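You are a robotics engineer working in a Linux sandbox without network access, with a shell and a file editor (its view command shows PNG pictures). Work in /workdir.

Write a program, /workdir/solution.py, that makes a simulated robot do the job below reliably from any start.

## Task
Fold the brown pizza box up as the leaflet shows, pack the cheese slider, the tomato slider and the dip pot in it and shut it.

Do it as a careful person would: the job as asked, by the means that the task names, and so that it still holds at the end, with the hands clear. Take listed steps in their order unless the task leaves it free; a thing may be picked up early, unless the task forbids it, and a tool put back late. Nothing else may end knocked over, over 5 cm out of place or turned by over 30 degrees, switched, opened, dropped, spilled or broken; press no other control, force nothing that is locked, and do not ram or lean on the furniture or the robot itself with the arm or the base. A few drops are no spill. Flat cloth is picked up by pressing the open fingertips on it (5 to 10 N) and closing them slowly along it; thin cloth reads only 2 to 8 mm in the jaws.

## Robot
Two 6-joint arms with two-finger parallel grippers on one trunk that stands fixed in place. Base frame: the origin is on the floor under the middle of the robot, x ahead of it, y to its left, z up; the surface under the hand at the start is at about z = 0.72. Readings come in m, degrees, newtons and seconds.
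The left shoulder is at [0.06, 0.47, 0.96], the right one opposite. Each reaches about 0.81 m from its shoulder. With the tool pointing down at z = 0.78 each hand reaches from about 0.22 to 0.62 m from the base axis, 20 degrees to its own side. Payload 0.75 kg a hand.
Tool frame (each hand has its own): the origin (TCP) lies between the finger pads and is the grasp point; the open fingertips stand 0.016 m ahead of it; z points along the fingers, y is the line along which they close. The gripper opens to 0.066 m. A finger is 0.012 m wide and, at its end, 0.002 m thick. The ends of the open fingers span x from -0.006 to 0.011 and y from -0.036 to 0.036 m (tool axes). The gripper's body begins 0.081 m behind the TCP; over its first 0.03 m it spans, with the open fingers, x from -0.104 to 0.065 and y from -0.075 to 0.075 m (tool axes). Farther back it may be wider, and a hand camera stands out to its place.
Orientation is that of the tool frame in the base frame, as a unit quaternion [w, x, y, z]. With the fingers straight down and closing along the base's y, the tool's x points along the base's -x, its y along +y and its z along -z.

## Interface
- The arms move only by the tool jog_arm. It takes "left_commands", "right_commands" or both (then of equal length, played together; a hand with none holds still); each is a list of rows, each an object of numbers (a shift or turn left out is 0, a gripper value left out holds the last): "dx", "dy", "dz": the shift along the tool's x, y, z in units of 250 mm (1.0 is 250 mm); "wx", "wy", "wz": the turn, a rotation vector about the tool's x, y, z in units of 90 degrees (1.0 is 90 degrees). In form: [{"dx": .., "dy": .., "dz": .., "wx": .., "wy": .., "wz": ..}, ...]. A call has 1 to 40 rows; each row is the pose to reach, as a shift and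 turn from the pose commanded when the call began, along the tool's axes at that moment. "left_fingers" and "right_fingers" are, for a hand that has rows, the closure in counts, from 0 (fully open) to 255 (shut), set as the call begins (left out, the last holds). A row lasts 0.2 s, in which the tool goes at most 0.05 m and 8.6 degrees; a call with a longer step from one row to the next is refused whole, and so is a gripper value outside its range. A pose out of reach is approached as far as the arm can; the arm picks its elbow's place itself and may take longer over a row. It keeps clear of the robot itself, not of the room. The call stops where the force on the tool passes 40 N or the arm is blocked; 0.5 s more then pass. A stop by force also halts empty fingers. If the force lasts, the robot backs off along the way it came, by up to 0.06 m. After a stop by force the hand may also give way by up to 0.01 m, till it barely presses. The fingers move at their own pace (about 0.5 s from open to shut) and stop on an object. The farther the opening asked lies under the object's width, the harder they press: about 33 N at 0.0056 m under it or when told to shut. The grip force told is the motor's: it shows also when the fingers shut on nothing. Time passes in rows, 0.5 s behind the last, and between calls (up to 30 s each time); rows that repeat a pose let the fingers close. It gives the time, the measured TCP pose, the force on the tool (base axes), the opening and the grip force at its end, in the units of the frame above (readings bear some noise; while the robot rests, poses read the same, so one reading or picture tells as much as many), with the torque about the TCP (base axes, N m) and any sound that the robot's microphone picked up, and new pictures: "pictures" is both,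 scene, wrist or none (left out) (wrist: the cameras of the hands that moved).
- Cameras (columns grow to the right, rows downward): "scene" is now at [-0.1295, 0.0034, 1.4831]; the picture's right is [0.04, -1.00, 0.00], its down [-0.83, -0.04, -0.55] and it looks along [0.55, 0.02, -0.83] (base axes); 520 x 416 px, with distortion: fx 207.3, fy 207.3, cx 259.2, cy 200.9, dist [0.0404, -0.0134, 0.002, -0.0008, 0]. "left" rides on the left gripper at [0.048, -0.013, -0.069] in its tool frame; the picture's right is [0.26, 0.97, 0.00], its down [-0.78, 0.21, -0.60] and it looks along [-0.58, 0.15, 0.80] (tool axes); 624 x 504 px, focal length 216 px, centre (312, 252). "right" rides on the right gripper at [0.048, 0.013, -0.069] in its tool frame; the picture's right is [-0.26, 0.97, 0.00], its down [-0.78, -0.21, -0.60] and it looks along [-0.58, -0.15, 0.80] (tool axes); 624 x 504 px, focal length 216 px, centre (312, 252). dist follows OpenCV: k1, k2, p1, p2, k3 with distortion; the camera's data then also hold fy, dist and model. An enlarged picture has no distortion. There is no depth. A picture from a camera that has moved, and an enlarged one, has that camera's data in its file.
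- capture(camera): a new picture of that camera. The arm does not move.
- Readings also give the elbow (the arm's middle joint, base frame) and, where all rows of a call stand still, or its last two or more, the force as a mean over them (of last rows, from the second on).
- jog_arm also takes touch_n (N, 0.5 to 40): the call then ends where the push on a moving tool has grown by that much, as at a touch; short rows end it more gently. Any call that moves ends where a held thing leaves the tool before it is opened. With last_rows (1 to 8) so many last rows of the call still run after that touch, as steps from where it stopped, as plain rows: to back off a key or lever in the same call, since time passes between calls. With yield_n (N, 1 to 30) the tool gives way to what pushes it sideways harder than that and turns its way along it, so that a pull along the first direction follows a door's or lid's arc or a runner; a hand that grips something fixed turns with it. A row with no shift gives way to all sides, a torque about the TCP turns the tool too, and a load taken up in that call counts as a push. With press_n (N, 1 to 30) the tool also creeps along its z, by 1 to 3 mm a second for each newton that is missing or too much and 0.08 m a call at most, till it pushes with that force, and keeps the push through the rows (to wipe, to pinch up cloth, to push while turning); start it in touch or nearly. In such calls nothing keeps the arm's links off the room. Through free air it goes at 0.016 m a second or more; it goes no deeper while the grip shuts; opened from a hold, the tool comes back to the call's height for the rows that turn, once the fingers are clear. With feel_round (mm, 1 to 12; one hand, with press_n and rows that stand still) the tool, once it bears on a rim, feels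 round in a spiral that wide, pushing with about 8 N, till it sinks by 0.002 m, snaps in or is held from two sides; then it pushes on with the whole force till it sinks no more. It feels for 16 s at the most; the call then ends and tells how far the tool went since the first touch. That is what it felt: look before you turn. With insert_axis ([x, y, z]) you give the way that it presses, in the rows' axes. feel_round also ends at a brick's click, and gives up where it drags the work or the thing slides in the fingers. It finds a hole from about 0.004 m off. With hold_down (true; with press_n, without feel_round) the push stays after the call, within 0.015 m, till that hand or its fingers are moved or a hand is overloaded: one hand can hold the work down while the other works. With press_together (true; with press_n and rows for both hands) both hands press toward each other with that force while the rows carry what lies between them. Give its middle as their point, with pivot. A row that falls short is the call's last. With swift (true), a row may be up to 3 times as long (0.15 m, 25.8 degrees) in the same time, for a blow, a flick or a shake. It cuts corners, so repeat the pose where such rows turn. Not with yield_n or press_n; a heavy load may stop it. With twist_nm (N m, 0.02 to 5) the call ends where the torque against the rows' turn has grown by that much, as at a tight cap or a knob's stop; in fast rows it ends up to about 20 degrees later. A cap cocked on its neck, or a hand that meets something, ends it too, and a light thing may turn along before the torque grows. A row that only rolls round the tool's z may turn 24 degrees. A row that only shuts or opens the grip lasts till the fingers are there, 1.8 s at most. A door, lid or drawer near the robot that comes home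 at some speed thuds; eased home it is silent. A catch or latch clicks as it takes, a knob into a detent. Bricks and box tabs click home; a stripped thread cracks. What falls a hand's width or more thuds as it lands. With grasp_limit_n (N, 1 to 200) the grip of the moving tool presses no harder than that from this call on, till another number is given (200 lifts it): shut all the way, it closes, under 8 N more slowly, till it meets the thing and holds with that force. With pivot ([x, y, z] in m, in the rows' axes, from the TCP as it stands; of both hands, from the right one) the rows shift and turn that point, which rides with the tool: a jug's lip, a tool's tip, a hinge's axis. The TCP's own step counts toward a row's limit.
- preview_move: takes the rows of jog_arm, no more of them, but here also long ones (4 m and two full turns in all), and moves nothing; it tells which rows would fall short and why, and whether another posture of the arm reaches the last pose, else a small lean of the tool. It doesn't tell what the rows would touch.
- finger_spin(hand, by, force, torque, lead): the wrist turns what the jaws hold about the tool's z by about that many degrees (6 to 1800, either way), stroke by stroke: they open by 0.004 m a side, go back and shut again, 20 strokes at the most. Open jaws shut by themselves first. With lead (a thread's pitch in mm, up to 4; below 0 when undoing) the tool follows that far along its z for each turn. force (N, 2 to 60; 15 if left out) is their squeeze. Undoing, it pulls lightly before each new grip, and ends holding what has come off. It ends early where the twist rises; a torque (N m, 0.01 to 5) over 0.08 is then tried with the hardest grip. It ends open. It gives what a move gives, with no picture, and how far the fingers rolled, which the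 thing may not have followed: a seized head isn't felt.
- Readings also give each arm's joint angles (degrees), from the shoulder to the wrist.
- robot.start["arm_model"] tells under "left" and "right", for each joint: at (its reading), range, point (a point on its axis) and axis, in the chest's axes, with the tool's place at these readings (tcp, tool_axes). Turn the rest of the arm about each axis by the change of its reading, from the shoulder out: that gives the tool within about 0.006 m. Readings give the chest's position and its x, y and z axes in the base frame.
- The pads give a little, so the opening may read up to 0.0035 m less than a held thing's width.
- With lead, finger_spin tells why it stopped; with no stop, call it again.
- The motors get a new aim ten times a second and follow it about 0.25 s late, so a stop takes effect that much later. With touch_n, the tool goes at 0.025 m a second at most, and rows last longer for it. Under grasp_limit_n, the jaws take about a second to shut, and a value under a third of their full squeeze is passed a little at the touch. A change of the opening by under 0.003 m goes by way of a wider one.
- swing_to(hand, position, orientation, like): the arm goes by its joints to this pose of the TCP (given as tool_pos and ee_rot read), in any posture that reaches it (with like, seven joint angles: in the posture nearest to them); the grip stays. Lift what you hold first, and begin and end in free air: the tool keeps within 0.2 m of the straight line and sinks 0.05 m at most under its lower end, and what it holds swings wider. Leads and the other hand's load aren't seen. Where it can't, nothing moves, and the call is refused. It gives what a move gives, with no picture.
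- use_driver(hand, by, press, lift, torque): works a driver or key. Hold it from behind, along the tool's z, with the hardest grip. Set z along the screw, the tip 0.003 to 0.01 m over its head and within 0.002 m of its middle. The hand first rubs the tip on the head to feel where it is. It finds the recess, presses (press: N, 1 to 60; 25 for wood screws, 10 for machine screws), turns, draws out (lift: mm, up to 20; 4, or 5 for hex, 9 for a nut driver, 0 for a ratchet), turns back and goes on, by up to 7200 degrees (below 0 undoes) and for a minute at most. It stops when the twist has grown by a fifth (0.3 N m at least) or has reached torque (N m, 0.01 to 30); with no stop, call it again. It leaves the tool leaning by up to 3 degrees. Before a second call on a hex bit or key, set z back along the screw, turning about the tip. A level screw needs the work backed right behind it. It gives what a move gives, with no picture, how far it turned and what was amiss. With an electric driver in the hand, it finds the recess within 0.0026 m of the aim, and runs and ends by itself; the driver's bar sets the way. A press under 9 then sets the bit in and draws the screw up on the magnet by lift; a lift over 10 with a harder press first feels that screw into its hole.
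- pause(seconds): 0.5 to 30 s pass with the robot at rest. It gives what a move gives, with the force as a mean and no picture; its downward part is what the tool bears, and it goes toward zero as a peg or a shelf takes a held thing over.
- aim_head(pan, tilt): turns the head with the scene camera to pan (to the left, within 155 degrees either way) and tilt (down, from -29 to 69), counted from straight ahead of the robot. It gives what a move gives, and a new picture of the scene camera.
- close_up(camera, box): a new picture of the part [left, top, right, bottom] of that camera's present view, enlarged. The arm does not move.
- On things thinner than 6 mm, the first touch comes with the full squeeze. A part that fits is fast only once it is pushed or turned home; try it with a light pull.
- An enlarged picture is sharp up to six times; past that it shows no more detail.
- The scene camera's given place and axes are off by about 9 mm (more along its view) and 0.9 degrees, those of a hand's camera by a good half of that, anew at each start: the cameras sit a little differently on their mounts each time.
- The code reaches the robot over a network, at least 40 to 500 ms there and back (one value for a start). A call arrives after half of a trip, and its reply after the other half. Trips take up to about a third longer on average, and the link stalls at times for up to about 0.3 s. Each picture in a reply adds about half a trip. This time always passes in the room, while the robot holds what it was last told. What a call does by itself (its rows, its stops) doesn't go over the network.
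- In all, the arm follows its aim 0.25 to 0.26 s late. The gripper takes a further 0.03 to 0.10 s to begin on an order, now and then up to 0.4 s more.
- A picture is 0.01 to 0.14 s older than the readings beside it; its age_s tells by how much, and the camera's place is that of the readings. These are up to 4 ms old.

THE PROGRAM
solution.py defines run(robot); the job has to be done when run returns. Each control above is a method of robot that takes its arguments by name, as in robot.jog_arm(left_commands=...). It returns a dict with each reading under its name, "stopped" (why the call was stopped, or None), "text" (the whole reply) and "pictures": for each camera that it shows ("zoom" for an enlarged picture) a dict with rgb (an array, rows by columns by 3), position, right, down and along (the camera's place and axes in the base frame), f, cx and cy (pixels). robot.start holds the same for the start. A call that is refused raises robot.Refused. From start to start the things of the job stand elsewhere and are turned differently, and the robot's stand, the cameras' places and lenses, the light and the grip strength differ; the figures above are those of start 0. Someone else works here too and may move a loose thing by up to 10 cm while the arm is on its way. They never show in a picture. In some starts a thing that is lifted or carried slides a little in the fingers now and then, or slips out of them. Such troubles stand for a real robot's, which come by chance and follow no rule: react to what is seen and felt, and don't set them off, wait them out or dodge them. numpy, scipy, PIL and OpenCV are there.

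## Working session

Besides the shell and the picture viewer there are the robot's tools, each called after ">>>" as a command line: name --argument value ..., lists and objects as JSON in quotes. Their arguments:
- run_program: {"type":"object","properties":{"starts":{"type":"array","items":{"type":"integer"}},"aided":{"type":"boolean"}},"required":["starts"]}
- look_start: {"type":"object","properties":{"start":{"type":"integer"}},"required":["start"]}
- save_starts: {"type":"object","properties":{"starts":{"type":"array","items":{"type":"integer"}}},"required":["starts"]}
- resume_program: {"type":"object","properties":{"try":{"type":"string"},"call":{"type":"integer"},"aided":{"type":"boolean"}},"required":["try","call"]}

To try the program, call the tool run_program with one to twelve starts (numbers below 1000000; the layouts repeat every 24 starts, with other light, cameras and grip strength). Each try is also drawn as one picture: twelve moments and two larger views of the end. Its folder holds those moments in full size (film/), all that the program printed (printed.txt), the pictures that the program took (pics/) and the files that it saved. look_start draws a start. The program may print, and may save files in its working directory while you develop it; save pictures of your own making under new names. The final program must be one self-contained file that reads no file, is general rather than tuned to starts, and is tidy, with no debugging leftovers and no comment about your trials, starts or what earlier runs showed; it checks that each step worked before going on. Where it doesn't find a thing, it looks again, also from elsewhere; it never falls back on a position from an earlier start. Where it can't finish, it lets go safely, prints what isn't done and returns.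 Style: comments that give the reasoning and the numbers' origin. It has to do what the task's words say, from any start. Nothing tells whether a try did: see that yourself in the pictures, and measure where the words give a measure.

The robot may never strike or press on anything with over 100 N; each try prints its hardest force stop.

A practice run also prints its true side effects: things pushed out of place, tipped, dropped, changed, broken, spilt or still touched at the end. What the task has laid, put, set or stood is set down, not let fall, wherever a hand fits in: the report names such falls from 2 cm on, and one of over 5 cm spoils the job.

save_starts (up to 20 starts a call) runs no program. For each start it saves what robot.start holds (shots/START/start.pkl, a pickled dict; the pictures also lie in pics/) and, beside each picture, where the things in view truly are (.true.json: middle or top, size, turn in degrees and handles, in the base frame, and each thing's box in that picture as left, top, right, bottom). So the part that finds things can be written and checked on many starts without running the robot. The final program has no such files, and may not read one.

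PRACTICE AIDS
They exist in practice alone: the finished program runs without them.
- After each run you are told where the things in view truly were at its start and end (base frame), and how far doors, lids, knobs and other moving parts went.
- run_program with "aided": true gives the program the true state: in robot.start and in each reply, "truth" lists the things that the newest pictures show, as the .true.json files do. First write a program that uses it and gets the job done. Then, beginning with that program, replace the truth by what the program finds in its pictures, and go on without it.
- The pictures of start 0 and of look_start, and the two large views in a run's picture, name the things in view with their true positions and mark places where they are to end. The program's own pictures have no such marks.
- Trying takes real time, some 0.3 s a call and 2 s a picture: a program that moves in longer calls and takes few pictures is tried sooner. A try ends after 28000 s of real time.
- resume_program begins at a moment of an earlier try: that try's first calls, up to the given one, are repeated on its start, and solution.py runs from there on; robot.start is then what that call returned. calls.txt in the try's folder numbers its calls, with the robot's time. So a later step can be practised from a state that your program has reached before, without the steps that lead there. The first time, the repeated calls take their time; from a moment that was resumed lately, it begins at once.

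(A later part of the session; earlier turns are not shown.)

```bash
cd /workdir; for d in $(ls -d runs/*|tail -3); do echo "== $d"; grep -v -e pinch -e '^[0-9]* team [6-9]' -e hold $d/log.txt | cut -c1-170; done
```

```text
== runs/037_start1
0 found [ 280. -224.   60.]
39 cal share 0.76 [ 289.7 -213.2   59. ] off truth [1.6 6.2 0.4] ['cheese slider', 'tomato slider', 'dip pot', 'tray', 'leaflet']
39 [-0.5  0.2  0.5  3.1  1.1  1.2  0.2 -0.6 -0.1  6.8  0.8  0.3]
39 [-0.7 -0.  -0.4  4.3 -0.2  2.3  0.  -0.2 -0.5  4.6  3.8 -4.8]
39 STATE cal t=90
51    T look [ 294.6 -199.5   53.5]  
63    T look [ 297.6 -194.4   51.7]  
76    T look [ 304.1 -191.7   49.1]  
83   side- r tip [45 -84 27] err [5 40 -6] ff [-0 9 -4] F [3 -1 -2] gap 40.0 grip 0.1
88   side- r tip [36 -31 34] err [1 13 -3] ff [0 3 -5] F [2 -2 2] gap 40.0 grip 0.1
94    T look [ 303.2 -192.    49. ]  
101   side- r tip [40 -122 30] err [0 2 -2] ff [0 9 -4] F [3 -14 -1] gap 41.9 grip 5.7
106   side- r tip [36 -48 40] err [1 -3 3] ff [-0 3 -5] F [-2 -7 12] gap 39.8 grip 0.0
112    T look [ 301.2 -192.6   48.1]  BE-=-11 FE-=-11 S-=86
122    T look [ 363.6 -225.4   41.8]  BE-=-11 FE-=-11 S-=85
129   side+ l tip [64 112 39] err [24 -12 3] ff [-0 -9 -4] F [1 3 -1] gap 40.0 grip 0.0
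134   side+ l tip [43 47 31] err [8 1 -8] ff [-0 -3 -5] F [2 8 2] gap 40.0 grip 0.0
140    T look [ 363.8 -225.4   41.9]  BE-=-11 FE-=-11 S+=1 S-=85
147   side+ l tip [41 127 25] err [1 3 -10] ff [0 -9 -4] F [-1 13 -2] gap 41.1 grip 4.1
152   side+ l tip [35 46 38] err [0 2 1] ff [-0 -3 -5] F [4 19 12] gap 40.8 grip 2.4
158    T look [ 364.4 -225.4   41.6]  BE+=-14 BE-=-11 FE+=-14 FE-=-11 S+=88 S-=85
158 STATE sides t=405
169    T look [ 380.  -232.8   39.3]  BE+=-14 BE-=-11 FE+=-14 FE-=-11 S+=88 S-=85
177   back ear+ r tip [-55 82 42] err [-3 -1 -1] ff [0 0 0] F [-7 -2 1] gap 2.1 grip 14.1
184    T look [ 381.2 -232.6   39.9]  BE+=86 BE-=-11 FE+=-14 S+=88 S-=85
195    T look [ 318.3 -181.7   47.4]  BE+=86 BE-=-11 FE+=-14 FE-=-11 S+=88 S-=85
203   front ear+ l tip [46 84 43] err [-4 3 -0] ff [0 0 0] F [-5 -7 -3] gap 3.6 grip 14.5
210    T look [ 319.6 -178.8   45.4]  BE+=86 BE-=-11 FE+=82 FE-=-11 S+=78 S-=85
218   front ear- r tip [53 -81 44] err [2 1 1] ff [0 0 0] F [5 0 -3] gap 2.1 grip 14.4
225    T look [ 323.6 -180.2   46.9]  BE+=86 BE-=-11 FE+=82 FE-=87 S+=78 S-=85
233   back ear- r tip [-54 -82 43] err [-1 1 -0] ff [0 0 0] F [-3 3 2] gap 2.1 grip 13.8
240    T look [ 324.6 -180.4   46.9]  BE+=86 BE-=88 FE+=82 FE-=87 S-=86
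240 STATE ears t=661
250    T look [ 319.6 -180.    47.9]  BE+=86 BE-=88 FE+=82 FE-=87 S+=78 S-=85
257   FW=4 WT=3 IW=2 S+=78 S-=85 l tip [183 89 15] err [-2 3 -2] ff [-10 -0 -1] F [9 -1 -3] gap 41.1 grip 4.0
258   FW=4 WT=10 IW=10 S+=78 S-=85 l tip [178 89 29] err [-1 3 -2] ff [-9 -0 -3] F [13 -3 0] gap 41.6 grip 5.5
259   FW=25 WT=19 IW=12 S+=78 S-=85 l tip [147 93 50] err [-18 11 -7] ff [-4 -0 -2] F [3 -1 -3] gap 40.3 grip 1.0
260   FW=43 WT=16 IW=10 S+=78 S-=85 l tip [130 85 79] err [1 3 -4] ff [-1 0 1] F [2 -1 -4] gap 40.3 grip 0.7
261   FW=60 WT=14 IW=8 S+=78 S-=85 l tip [104 82 81] err [3 0 2] ff [-2 0 0] F [4 6 2] gap 40.3 grip 1.1
262   FW=70 WT=11 IW=5 S+=78 S-=85 l tip [93 82 73] err [-1 0 3] ff [-3 -0 0] F [5 5 2] gap 40.3 grip 1.6
267    T look [ 320.  -179.6   48.1]  BE+=86 BE-=88 FE+=84 FE-=87 FW=33 IW=4 S+=78 S-=85 WT=7
267 STATE strip t=720
267 team none
267 miss lock the front wall there is no room for both hands
270    T look [ 320.  -179.6   48.1]  BE+=86 BE-=88 FE+=84 FE-=87 FW=33 IW=4 S+=78 S-=85 WT=7
270 Traceback (most recent call last):
  File "solution.py", line 1517, in run
    try: test(d)
         ~~~~^^^
  File "solution.py", line 1525, in test
    d.fold_front(); d.save('front'); d.fine=2
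    ~~~~~~~~~~~~^^
  File "solution.py", line 1365, in fold_front
    self.insist('lock the front wall', lambda: self.box.angles['inner wall'] > 75, self.tuck_strip, 1)
    ~~~~~~~~~~~^^^^^^^^^^^^^^^^^^^^^^^^^^^^^^^^^^^^^^^^^^^^^^^^^^^^^^^^^^^^^^^^^^^^^^^^^^^^^^^^^^^^^^^
  File "solution.py", line 945, in insist
    raise GiveUp(f'could not {what}')
<run_path>.GiveUp: could not lock the front wall

270 END t=720
== runs/037_start11
0 found [ 296. -180.   72.]
39 cal share 0.70 [ 295.  -175.4   70.6] off truth [2.9 4.9 0.8] ['cheese slider', 'tomato slider', 'dip pot', 'tray', 'leaflet']
39 [-0.1  0.2 -0.2  1.8  1.4  2.6  0.5  0.2 -0.2  0.1 -2.2  4.6]
39 [ 0.2  0.7 -0.5  2.  -1.8 -2.8 -0.3 -0.5 -0.1 -2.2 -5.8 -0.5]
39 STATE cal t=68
52    T look [ 303.4 -190.4   51.2]  
64    T look [ 307.9 -190.5   46.4]  
71   side- r tip [-5 -90 29] err [-0 34 -5] ff [0 9 -4] F [3 -2 -4] gap 39.9 grip 0.1
76   side- r tip [-1 -36 32] err [-1 7 -3] ff [0 3 -5] F [1 -1 2] gap 39.9 grip 0.0
82    T look [ 307.3 -189.7   46.2]  S-=2
89   side- r tip [-6 -120 34] err [-1 4 1] ff [0 9 -4] F [0 -13 0] gap 41.6 grip 5.2
94   side- r tip [0 -43 36] err [0 -1 3] ff [0 3 -5] F [-7 -5 16] gap 39.7 grip 0.0
100    T look [ 307.5 -190.7   46.2]  BE-=-13 FE-=-13 S-=87
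110    T look [ 365.5 -232.1   46. ]  BE-=-13 FE-=-13 S-=87
117   side+ l tip [48 128 24] err [8 3 -13] ff [0 -9 -4] F [-2 8 -6] gap 41.2 grip 3.4
122   side+ l tip [33 43 39] err [-2 -1 2] ff [0 -3 -5] F [1 9 8] gap 39.9 grip 0.1
128    T look [ 373.4 -241.6   45.3]  BE+=-1 BE-=-13 FE+=-1 FE-=-13 S+=81 S-=86
135   side+ l tip [70 48 39] err [-0 4 4] ff [0 -3 -5] F [4 19 14] gap 40.1 grip 0.5
141    T look [ 373.9 -243.7   45.6]  BE+=-17 BE-=-12 FE+=-17 FE-=-13 S+=89 S-=86
141 STATE sides t=296
151    T look [ 381.9 -207.7   47.3]  BE+=-17 BE-=-12 FE+=-17 FE-=-13 S+=88 S-=86
161    T look [ 382.5 -207.1   46.9]  BE+=-17 BE-=-12 FE+=-17 FE-=-13 S+=88 S-=86
169   back ear+ r tip [-51 80 44] err [1 -2 1] ff [0 0 0] F [-0 -1 -2] gap 2.5 grip 14.7
176    T look [ 383.9 -208.4   47.4]  BE+=86 BE-=-12 FE+=-17 FW=-1 S+=86
186    T look [ 317.5 -186.7   43.7]  BE+=86 BE-=-12 FE+=-17 FE-=-12 S+=86 S-=86
194   front ear+ l tip [47 84 41] err [-2 3 -2] ff [0 0 0] F [0 7 -0] gap 3.2 grip 16.2
201    T look [ 317.8 -186.    43.3]  BE+=86 BE-=-12 FE+=86 FE-=-12 S+=81 S-=86
209   front ear- r tip [54 -81 44] err [2 1 1] ff [0 0 0] F [6 -1 -3] gap 2.1 grip 13.7
216    T look [ 314.9 -184.1   42.6]  BE+=86 BE-=-12 FE+=86 FE-=87 S+=81 S-=87
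224   back ear- r tip [-53 -82 43] err [-0 1 0] ff [0 0 0] F [-3 1 1] gap 2.3 grip 14.4
231    T look [ 315.1 -184.1   42.7]  BE+=86 BE-=87 FE+=86 FE-=87 S-=86
231 STATE ears t=520
241    T look [ 318.3 -181.7   50.3]  BE+=86 BE-=87 FE+=86 FE-=87 S+=81 S-=86
248   FW=3 WT=2 IW=2 S+=81 S-=86 l tip [184 88 14] err [-0 2 -2] ff [-10 0 -1] F [10 -2 -2] gap 41.8 grip 5.3
249   FW=1 WT=12 IW=12 S+=81 S-=86 l tip [180 88 28] err [0 2 -2] ff [-9 0 -3] F [15 -3 0] gap 42.0 grip 6.3
250   FW=11 WT=20 IW=15 S+=81 S-=86 l tip [168 86 52] err [3 4 -4] ff [-4 0 -2] F [7 3 0] gap 40.9 grip 3.5
251   FW=27 WT=38 IW=12 S+=81 S-=86 l tip [135 83 80] err [7 1 -3] ff [-1 -0 1] F [4 2 -2] gap 40.3 grip 1.3
252   FW=33 WT=66 IW=12 S+=81 S-=86 l tip [103 81 83] err [1 -1 3] ff [-2 -0 0] F [5 6 2] gap 40.3 grip 0.9
253   FW=31 WT=86 IW=12 S+=81 S-=86 l tip [92 81 75] err [-2 -1 4] ff [-3 -0 0] F [5 3 3] gap 40.3 grip 0.6
258    T look [ 318.3 -181.3   50.4]  BE+=86 BE-=87 FE+=86 FE-=87 FW=14 IW=1 S+=81 S-=86 WT=41
265   FW=8 WT=36 IW=1 S+=81 S-=86 l tip [153 97 15] err [-31 11 -1] ff [-10 0 -1] F [1 -1 -3] gap 40.1 grip 0.2
266   FW=11 WT=36 IW=1 S+=81 S-=86 l tip [127 108 26] err [-53 21 -5] ff [-9 -0 -3] F [1 -1 -2] gap 39.9 grip 0.1
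267   FW=11 WT=36 IW=1 S+=81 S-=86 l tip [135 95 52] err [-29 13 -5] ff [-4 -0 -2] F [0 0 -3] gap 39.9 grip 0.0
268   FW=11 WT=36 IW=1 S+=81 S-=86 l tip [123 85 80] err [-5 3 -3] ff [-1 -0 1] F [1 -0 -3] gap 39.9 grip 0.1
269   FW=11 WT=36 IW=1 S+=81 S-=86 l tip [90 85 79] err [-11 3 -1] ff [-2 0 0] F [2 6 0] gap 39.9 grip 0.1
270   FW=11 WT=36 IW=1 S+=81 S-=86 l tip [80 87 70] err [-14 5 -0] ff [-3 -0 0] F [2 5 2] gap 39.9 grip 0.1
275    T look [ 319.6 -180.2   50.5]  BE+=86 BE-=87 FE+=86 FE-=87 FW=10 IW=1 S+=81 S-=86 WT=36
275 Traceback (most recent call last):
  File "solution.py", line 1517, in run
    try: test(d)
         ~~~~^^^
  File "solution.py", line 1525, in test
    d.fold_front(); d.save('front'); d.fine=2
    ~~~~~~~~~~~~^^
  File "solution.py", line 1363, in fold_front
    self.insist('raise the front wall', lambda: self.box.angles['front wall'] > 25, self.raise_strip, 2)
    ~~~~~~~~~~~^^^^^^^^^^^^^^^^^^^^^^^^^^^^^^^^^^^^^^^^^^^^^^^^^^^^^^^^^^^^^^^^^^^^^^^^^^^^^^^^^^^^^^^^^
  File "solution.py", line 945, in insist
    raise GiveUp(f'could not {what}')
<run_path>.GiveUp: could not raise the front wall

275 END t=595
== runs/037_start20
0 found [ 312. -236.   21.]
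39 cal share 0.81 [ 324.4 -246.5   23.6] off truth [-2.3  0.4 -0.3] ['cheese slider', 'tomato slider', 'dip pot', 'tray', 'leaflet']
39 [-0.4 -0.1  0.4  0.5 -0.   0.4  0.1  0.2  0.6  0.9 -1.2 -2.1]
39 [-0.4 -0.2  0.2  0.6  1.4 -0.1 -0.1  0.6  0.   8.3  2.5 -2.4]
39 STATE cal t=79
52    T look [ 328.5 -200.5   32.9]  
65    T look [ 315.5 -189.    43.6]  
72   side- r tip [-5 -122 33] err [-0 1 -1] ff [-0 9 -4] F [2 -14 -2] gap 42.4 grip 5.7
77   side- r tip [1 -44 39] err [1 -1 4] ff [0 3 -5] F [-5 -5 15] gap 39.3 grip 0.2
83    T look [ 315.3 -189.6   43.2]  BE-=-13 FE-=-13 S-=87
93    T look [ 366.7 -226.4   42.9]  BE-=-13 FE-=-13 S-=86
100   side+ l tip [42 127 27] err [2 3 -8] ff [-0 -9 -4] F [-2 13 -2] gap 41.4 grip 3.5
105   side+ l tip [33 46 41] err [-2 1 3] ff [-0 -3 -5] F [3 18 12] gap 41.2 grip 1.5
111    T look [ 369.7 -230.6   44.3]  BE+=-10 BE-=-12 FE+=-10 FE-=-12 S+=86 S-=86
111 STATE sides t=228
122    T look [ 385.7 -241.6   44.7]  BE+=-10 BE-=-12 FE+=-10 FE-=-12 S+=86 S-=86
131   back ear+ r tip [-57 80 40] err [-6 -2 -3] ff [0 0 0] F [-10 -2 10] gap 2.2 grip 14.0
138    T look [ 387.1 -242.    45.1]  BE+=87 BE-=-12 FE+=-10 S+=86
148    T look [ 317.7 -182.2   45.4]  BE+=87 BE-=-12 FE+=-10 FE-=-12 S+=86 S-=86
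156   front ear+ l tip [47 83 39] err [-3 2 -4] ff [0 0 0] F [-3 -4 -1] gap 2.7 grip 15.2
163    T look [ 318.7 -180.    44.6]  BE+=87 BE-=-12 FE+=86 FE-=-12 S+=83 S-=86
171   front ear- r tip [52 -82 42] err [-1 1 -1] ff [0 0 0] F [5 1 -2] gap 2.2 grip 14.0
178    T look [ 322.1 -180.6   45.8]  BE+=87 BE-=-12 FE+=86 FE-=86 FW=-1 S+=83 S-=86
186   back ear- r tip [-56 -82 43] err [-3 1 -0] ff [0 0 0] F [-4 2 2] gap 2.2 grip 13.9
193    T look [ 322.3 -180.6   45.9]  BE+=87 BE-=87 FE+=86 S+=83 S-=87
193 STATE ears t=441
203    T look [ 318.3 -180.2   47.6]  BE+=87 BE-=87 FE+=86 FE-=86 S+=83 S-=86
210   FW=4 WT=2 IW=2 S+=83 S-=86 l tip [184 89 15] err [-1 2 -1] ff [-10 -0 -1] F [9 -3 -3] gap 41.9 grip 3.7
211   FW=3 WT=11 IW=10 S+=83 S-=86 l tip [179 89 30] err [-0 2 -0] ff [-9 0 -3] F [13 -1 0] gap 42.6 grip 6.3
212   FW=12 WT=17 IW=14 S+=83 S-=86 l tip [169 87 53] err [4 5 -4] ff [-4 0 -2] F [8 2 -1] gap 41.4 grip 3.3
213   FW=28 WT=34 IW=13 S+=83 S-=86 l tip [136 83 83] err [7 1 -0] ff [-1 0 1] F [3 2 -2] gap 40.6 grip 1.9
214   FW=53 WT=30 IW=9 S+=83 S-=86 l tip [106 80 84] err [4 -2 5] ff [-2 0 0] F [4 4 3] gap 40.6 grip 1.4
215   FW=66 WT=23 IW=4 S+=83 S-=86 l tip [94 82 76] err [0 -0 6] ff [-3 -0 0] F [5 5 3] gap 40.5 grip 1.2
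220    T look [ 318.3 -179.6   47.6]  BE+=87 BE-=87 FE+=86 FE-=87 FW=30 IW=1 S+=83 S-=86 WT=15
220 STATE strip t=486
226   FW=22 WT=12 IW=-0 S+=83 S-=86 l tip [182 15 45] err [-2 0 -2] ff [0 0 0] F [-0 -0 -1] gap 35.0 grip 0.0
227   FW=46 WT=16 IW=2 S+=83 S-=86 l tip [131 16 83] err [-5 1 0] ff [-1 0 0] F [1 -1 -3] gap 35.1 grip 0.4
228   FW=62 WT=19 IW=3 S+=83 S-=86 l tip [107 14 86] err [-2 -1 0] ff [-2 -0 -1] F [5 6 2] gap 35.3 grip 0.7
229   FW=73 WT=19 IW=3 S+=83 S-=86 l tip [92 14 83] err [-1 -1 1] ff [-2 0 -1] F [4 7 2] gap 35.3 grip 0.5
230   FW=77 WT=18 IW=2 S+=83 S-=86 l tip [89 13 76] err [3 -2 1] ff [-2 -0 -2] F [5 7 4] gap 35.3 grip 0.7
231   FW=78 WT=18 IW=2 S+=83 S-=86 l tip [87 13 72] err [4 -2 4] ff [-1 -0 -3] F [4 9 8] gap 35.1 grip 0.3
232   FW=79 WT=18 IW=1 S+=83 S-=86 l tip [83 12 74] err [-1 -3 16] ff [-1 0 -3] F [6 13 19] gap 43.1 grip 0.1
233   FW=58 WT=15 IW=1 S+=83 S-=86 l tip [95 11 47] err [14 -4 -2] ff [0 0 -4] F [2 3 2] gap 44.4 grip 0.7
234   FW=53 WT=16 IW=2 S+=83 S-=86 l tip [97 10 40] err [17 -5 -1] ff [1 0 -4] F [7 13 8] gap 43.0 grip 0.7
235   FW=46 WT=22 IW=5 S+=83 S-=86 l tip [104 7 34] err [25 -8 -1] ff [2 -0 -3] F [6 9 7] gap 39.1 grip 0.1
236   FW=46 WT=25 IW=7 S+=83 S-=86 l tip [108 5 32] err [28 -10 1] ff [3 -0 -3] F [5 9 6] gap 35.1 grip 0.6
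237   FW=47 WT=26 IW=7 S+=83 S-=86 l tip [111 4 30] err [30 -11 2] ff [4 0 -2] F [4 4 6] gap 29.3 grip 0.1
238   FW=48 WT=27 IW=8 S+=83 S-=86 l tip [115 4 29] err [32 -11 3] ff [4 0 -2] F [5 6 5] gap 24.4 grip 0.0
239   FW=50 WT=27 IW=8 S+=83 S-=86 l tip [118 4 29] err [33 -11 4] ff [5 -0 -1] F [4 6 4] gap 20.4 grip 0.5
240   FW=74 WT=12 IW=-1 S+=83 S-=86 l tip [102 4 41] err [14 -11 13] ff [0 0 0] F [-2 -13 3] gap 5.7 grip 17.2
241   FW=87 WT=2 IW=-6 S+=83 S-=86 l tip [92 5 44] err [4 -10 16] ff [-4 0 0] F [7 1 4] gap 2.7 grip 11.0
242   FW=86 WT=2 IW=-6 S+=83 S-=86 l tip [93 5 44] err [5 -10 16] ff [0 0 0] F [1 -1 4] gap 2.7 grip 10.4
247    T look [ 309.1 -191.6   47.6] dz 5 BE+=86 BE-=87 BW=1 FE+=89 FE-=89 FW=63 IW=1 S+=83 S-=86 WT=15
247 Traceback (most recent call last):
  File "solution.py", line 1517, in run
    try: test(d)
         ~~~~^^^
  File "solution.py", line 1525, in test
    d.fold_front(); d.save('front'); d.fine=2
    ~~~~~~~~~~~~^^
  File "solution.py", line 1365, in fold_front
    self.insist('lock the front wall', lambda: self.box.angles['inner wall'] > 75, self.tuck_strip, 1)
    ~~~~~~~~~~~^^^^^^^^^^^^^^^^^^^^^^^^^^^^^^^^^^^^^^^^^^^^^^^^^^^^^^^^^^^^^^^^^^^^^^^^^^^^^^^^^^^^^^^
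  File "solution.py", line 945, in insist
    raise GiveUp(f'could not {what}')
<run_path>.GiveUp: could not lock the front wall

247 END t=519
```

```bash
cd /workdir; wc -l src/*.py dev/*.py; cat src/a_head.py src/b_box.py
```

```text
   117 src/a_head.py
    99 src/b_box.py
   138 src/c_arm.py
   244 src/d_motion.py
   286 src/e_vision.py
   528 src/f_fold.py
     9 dev/build.py
    19 dev/cal1.py
    38 dev/cal2.py
    32 dev/cal3.py
   225 dev/core1.py
   246 dev/core2.py
    26 dev/crash.py
    41 dev/dry.py
    13 dev/e1.py
    31 dev/e2.py
    21 dev/e3.py
    20 dev/e4.py
    17 dev/e5.py
    33 dev/e6.py
    21 dev/e7.py
    22 dev/e8.py
    15 dev/feas.py
    58 dev/fing.py
    40 dev/fit0.py
    14 dev/fr.py
    18 dev/geo1.py
    21 dev/geo2.py
    22 dev/geo3.py
   107 dev/harness.py
    40 dev/kin.py
    21 dev/lay.py
    55 dev/lib0.py
    12 dev/load.py
    12 dev/mk.py
    13 dev/mont.py
     7 dev/rec.py
    24 dev/shot.py
    16 dev/stiff.py
    10 dev/t1.py
    16 dev/t2.py
    13 dev/t3.py
    17 dev/vis0.py
  2777 total
"""Fold the pizza box, pack it and shut it.

Lengths are in mm, forces in N; hinge angles and leans are in degrees, joint angles in radians.
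"""
import heapq
from collections import namedtuple

import cv2
import numpy as np
from scipy.ndimage import map_coordinates
from scipy.spatial.transform import Rotation

TABLE = 720.0
UP = np.array([0.0, 0.0, 1.0])
NO_FORCE = np.zeros(3)


class GiveUp(Exception):
    """A step cannot be finished."""


class Miss(Exception):
    """One attempt at a step went wrong."""


# ---------------------------------------------------------------- geometry

def norm(v):
    return np.linalg.norm(v, axis=-1)


def unit(v):
    v = np.asarray(v, float)
    return v / norm(v)[..., None]


def cos(degrees):
    return np.cos(np.radians(degrees))


def sin(degrees):
    return np.sin(np.radians(degrees))


def rot(axis, angle):
    """Rotations about the x, y or z axis (0, 1, 2) by any array of angles."""
    R = np.zeros(np.shape(angle) + (3, 3))
    i, j = (axis + 1) % 3, (axis + 2) % 3
    R[..., axis, axis] = 1
    R[..., i, i] = R[..., j, j] = np.cos(angle)
    R[..., j, i] = np.sin(angle)
    R[..., i, j] = -np.sin(angle)
    return R


def turn(vector):
    return cv2.Rodrigues(np.asarray(vector, float))[0]


def about(axis, degrees):
    """Rotations about a unit vector by any array of angles."""
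    K = np.cross(np.eye(3), axis)
    return np.eye(3) + np.multiply.outer(sin(degrees), K) + np.multiply.outer(1 - cos(degrees), K @ K)


def turn_vector(R):
    return Rotation.from_matrix(R).as_rotvec()


def frame(z, y):
    """Axes with this z, and with y as near to the given one as it can be."""
    z = unit(z)
    y = unit(y - z * np.sum(y * z, axis=-1, keepdims=True))
    return np.stack([np.cross(y, z), y, z], axis=-1)


def polygon_sides(corners):
    """Outward normals and offsets of a convex polygon's sides."""
    run = np.roll(corners, -1, axis=0) - corners
    normals = unit(np.c_[run[:, 1], -run[:, 0]])
    normals *= np.sign(np.sum(normals * (corners - corners.mean(0)), axis=1))[:, None]
    return normals, np.sum(normals * corners, axis=1)


class Slab:
    """A convex polygon with a thickness, lying on the x-y plane of the axes R at t."""

    def __init__(self, corners, thickness, R=np.eye(3), t=np.zeros(3), sides=None):
        self.corners, self.thickness, self.R, self.t = np.asarray(corners, float), thickness, R, t
        self.normals, self.offsets = sides or polygon_sides(self.corners)

    def world(self, points):
        return np.asarray(points, float) @ self.R.T + self.t

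    def distance(self, points, sideways=False):
        """Negative inside: how far it is to the nearest face, or to the nearest side."""
        p = (points - self.t) @ self.R
        aside = (p[..., :2] @ self.normals.T - self.offsets).max(-1)
        above = abs(p[..., 2] - self.thickness / 2) - self.thickness / 2
        outside = np.hypot(np.maximum(aside, 0), np.maximum(above, 0))
        return np.where(outside > 0, outside, aside if sideways else np.maximum(aside, above))

    def range_along(self, eye, rays):
        """How far each ray from the eye goes before it enters the slab; inf for a miss."""
        normals = np.r_[np.c_[self.normals, 0 * self.offsets], [UP, -UP]]
        room = np.r_[self.offsets, self.thickness, 0] - normals @ ((eye - self.t) @ self.R)
        rate = rays @ self.R @ normals.T
        crossing = room / np.where(abs(rate) < 1e-9, 1e-9, rate)
        enters = np.where(rate <= -1e-9, crossing, 0).max(-1)
        leaves = np.where(rate > -1e-9, crossing, np.inf).min(-1)
        return np.where(enters < leaves, enters, np.inf)


def rectangle(x0, x1, y0, y1):
    return [(x0, y0), (x1, y0), (x1, y1), (x0, y1)]


# ---------------------------------------------------------------- the box
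# The flat blank, measured in pictures of it: u runs from the middle of the base to the front wall,
# v to the left of that. A '+' or '-' in a panel's name is the sign of its v.

CARD = 3.0
Panel = namedtuple('Panel', 'parent hinge outward reach corners')


def mirrored(half):
    return half + [(u, -v) for u, v in reversed(half)]


def make_panels():
    panels = {
        'base': Panel(None, None, None, 0, rectangle(-91.7, 91.5, -96.5, 96.5)),
        'front wall': Panel('base', (91.5, 0), (1, 0), 55.0, rectangle(91.5, 146.5, -98, 98)),
        'wall top': Panel('front wall', (146.5, 0), (1, 0), 6.8, rectangle(146.5, 153.3, -94, 94)),
        'inner wall': Panel('wall top', (153.3, 0), (1, 0), 51.5, rectangle(153.3, 204.8, -94, 94)),
        'back wall': Panel('base', (-91.7, 0), (-1, 0), 55.2, rectangle(-146.9, -91.7, -98, 98)),
        'lid': Panel('back wall', (-146.9, 0), (-1, 0), 172.9, rectangle(-319.8, -146.9, -92, 92)),
        'flap': Panel('lid', (-319.8, 0), (-1, 0), 47.2, mirrored([(-319.8, 88), (-367, 78)])),
    }
    for s, tag in ((1, '+'), (-1, '-')):
        panels['side' + tag] = Panel('base', (0, s * 96.5), (0, s), 55.2,
                                     rectangle(-88.2, 88.2, s * 96.5, s * 151.7))
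        for e, end in ((1, 'front'), (-1, 'back')):
            ear = [(88.2, 99), (147, 99), (147, 140), (129, 150.2), (88.2, 150.2)]
            panels[f'{end} ear{tag}'] = Panel('side' + tag, (e * 88.2, s * 124.6), (e, 0), 58.8,
                                              [(e * u, s * v) for u, v in ear])
        wing = [(-150, 92), (-158, 108), (-172, 121), (-204, 135.6), (-292, 135.6), (-312, 92)]
        panels['wing' + tag] = Panel('lid', (-248, s * 92), (0, s), 43.6, [(u, s * v) for u, v in wing])
    return panels


PANELS = make_panels()
SIDES = {name: polygon_sides(np.array(p.corners, float)) for name, p in PANELS.items()}


class Crease(namedtuple('Crease', 'middle out up along')):
    """A crease in the room: its panel starts out along 'out' and folds toward 'up'."""

    def radial(self, angle):
        return self.out * cos(angle) + self.up * sin(angle)

    def normal(self, angle):
        return self.radial(angle + 90)

    def point(self, angle, radius, along=0.0):
        """A point on the panel's outer face."""
        return self.middle + self.radial(angle) * radius - self.normal(angle) * CARD / 2 + self.along * along


class Box:
    """Where the box is: x, y and heading of the blank, the panel that lies on the table, all hinge angles.

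    While it is carried, 'tip' turns all of it nose down about the back wall's foot.
    """

    def __init__(self, place, ground='base', angles=None, tip=0.0):
        self.place = np.array(place, float)
        self.ground = ground
        self.angles = dict.fromkeys(PANELS, 0.0) | (angles or {})
        flat = {'base': (np.eye(3), np.zeros(3))}
        for name, panel in PANELS.items():
            if panel.parent:
                hinge = np.r_[panel.hinge, CARD / 2]
                fold = turn(np.array([panel.outward[1], -panel.outward[0], 0]) * np.radians(self.angles[name]))
                R, t = flat[panel.parent]
                flat[name] = R @ fold, t + R @ (hinge - fold @ hinge)
        heading, foot = rot(2, np.radians(self.place[2])), np.r_[PANELS['back wall'].hinge, CARD / 2]
        tipped = heading @ rot(1, np.radians(tip))
        R0 = tipped @ flat[ground][0].T
        t0 = np.r_[self.place[:2], TABLE] + (heading - tipped) @ foot - R0 @ flat[ground][1]
        self.slabs = {name: Slab(PANELS[name].corners, CARD, R0 @ R, t0 + R0 @ t, SIDES[name])
                      for name, (R, t) in flat.items()}

    def folded(self, angles):
        return Box(self.place, self.ground, self.angles | angles)

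    def moved(self, place):
        return Box(place, self.ground, self.angles)

    def at(self, u, v, height=CARD, panel=None):
        return self.slabs[panel or self.ground].world([u, v, height])

    def axes(self, panel=None):
        """The u, v and inward directions of a panel."""
        return self.slabs[panel or self.ground].R.T

    def crease(self, name):
        panel = PANELS[name]
        parent = self.slabs[panel.parent]
        out, up = parent.R[:, :2] @ panel.outward, parent.R[:, 2]
        return Crease(parent.world(np.r_[panel.hinge, CARD / 2]), out, up, np.cross(up, out))

    def solids(self, *but):
        return [slab for name, slab in self.slabs.items() if name not in but]
```

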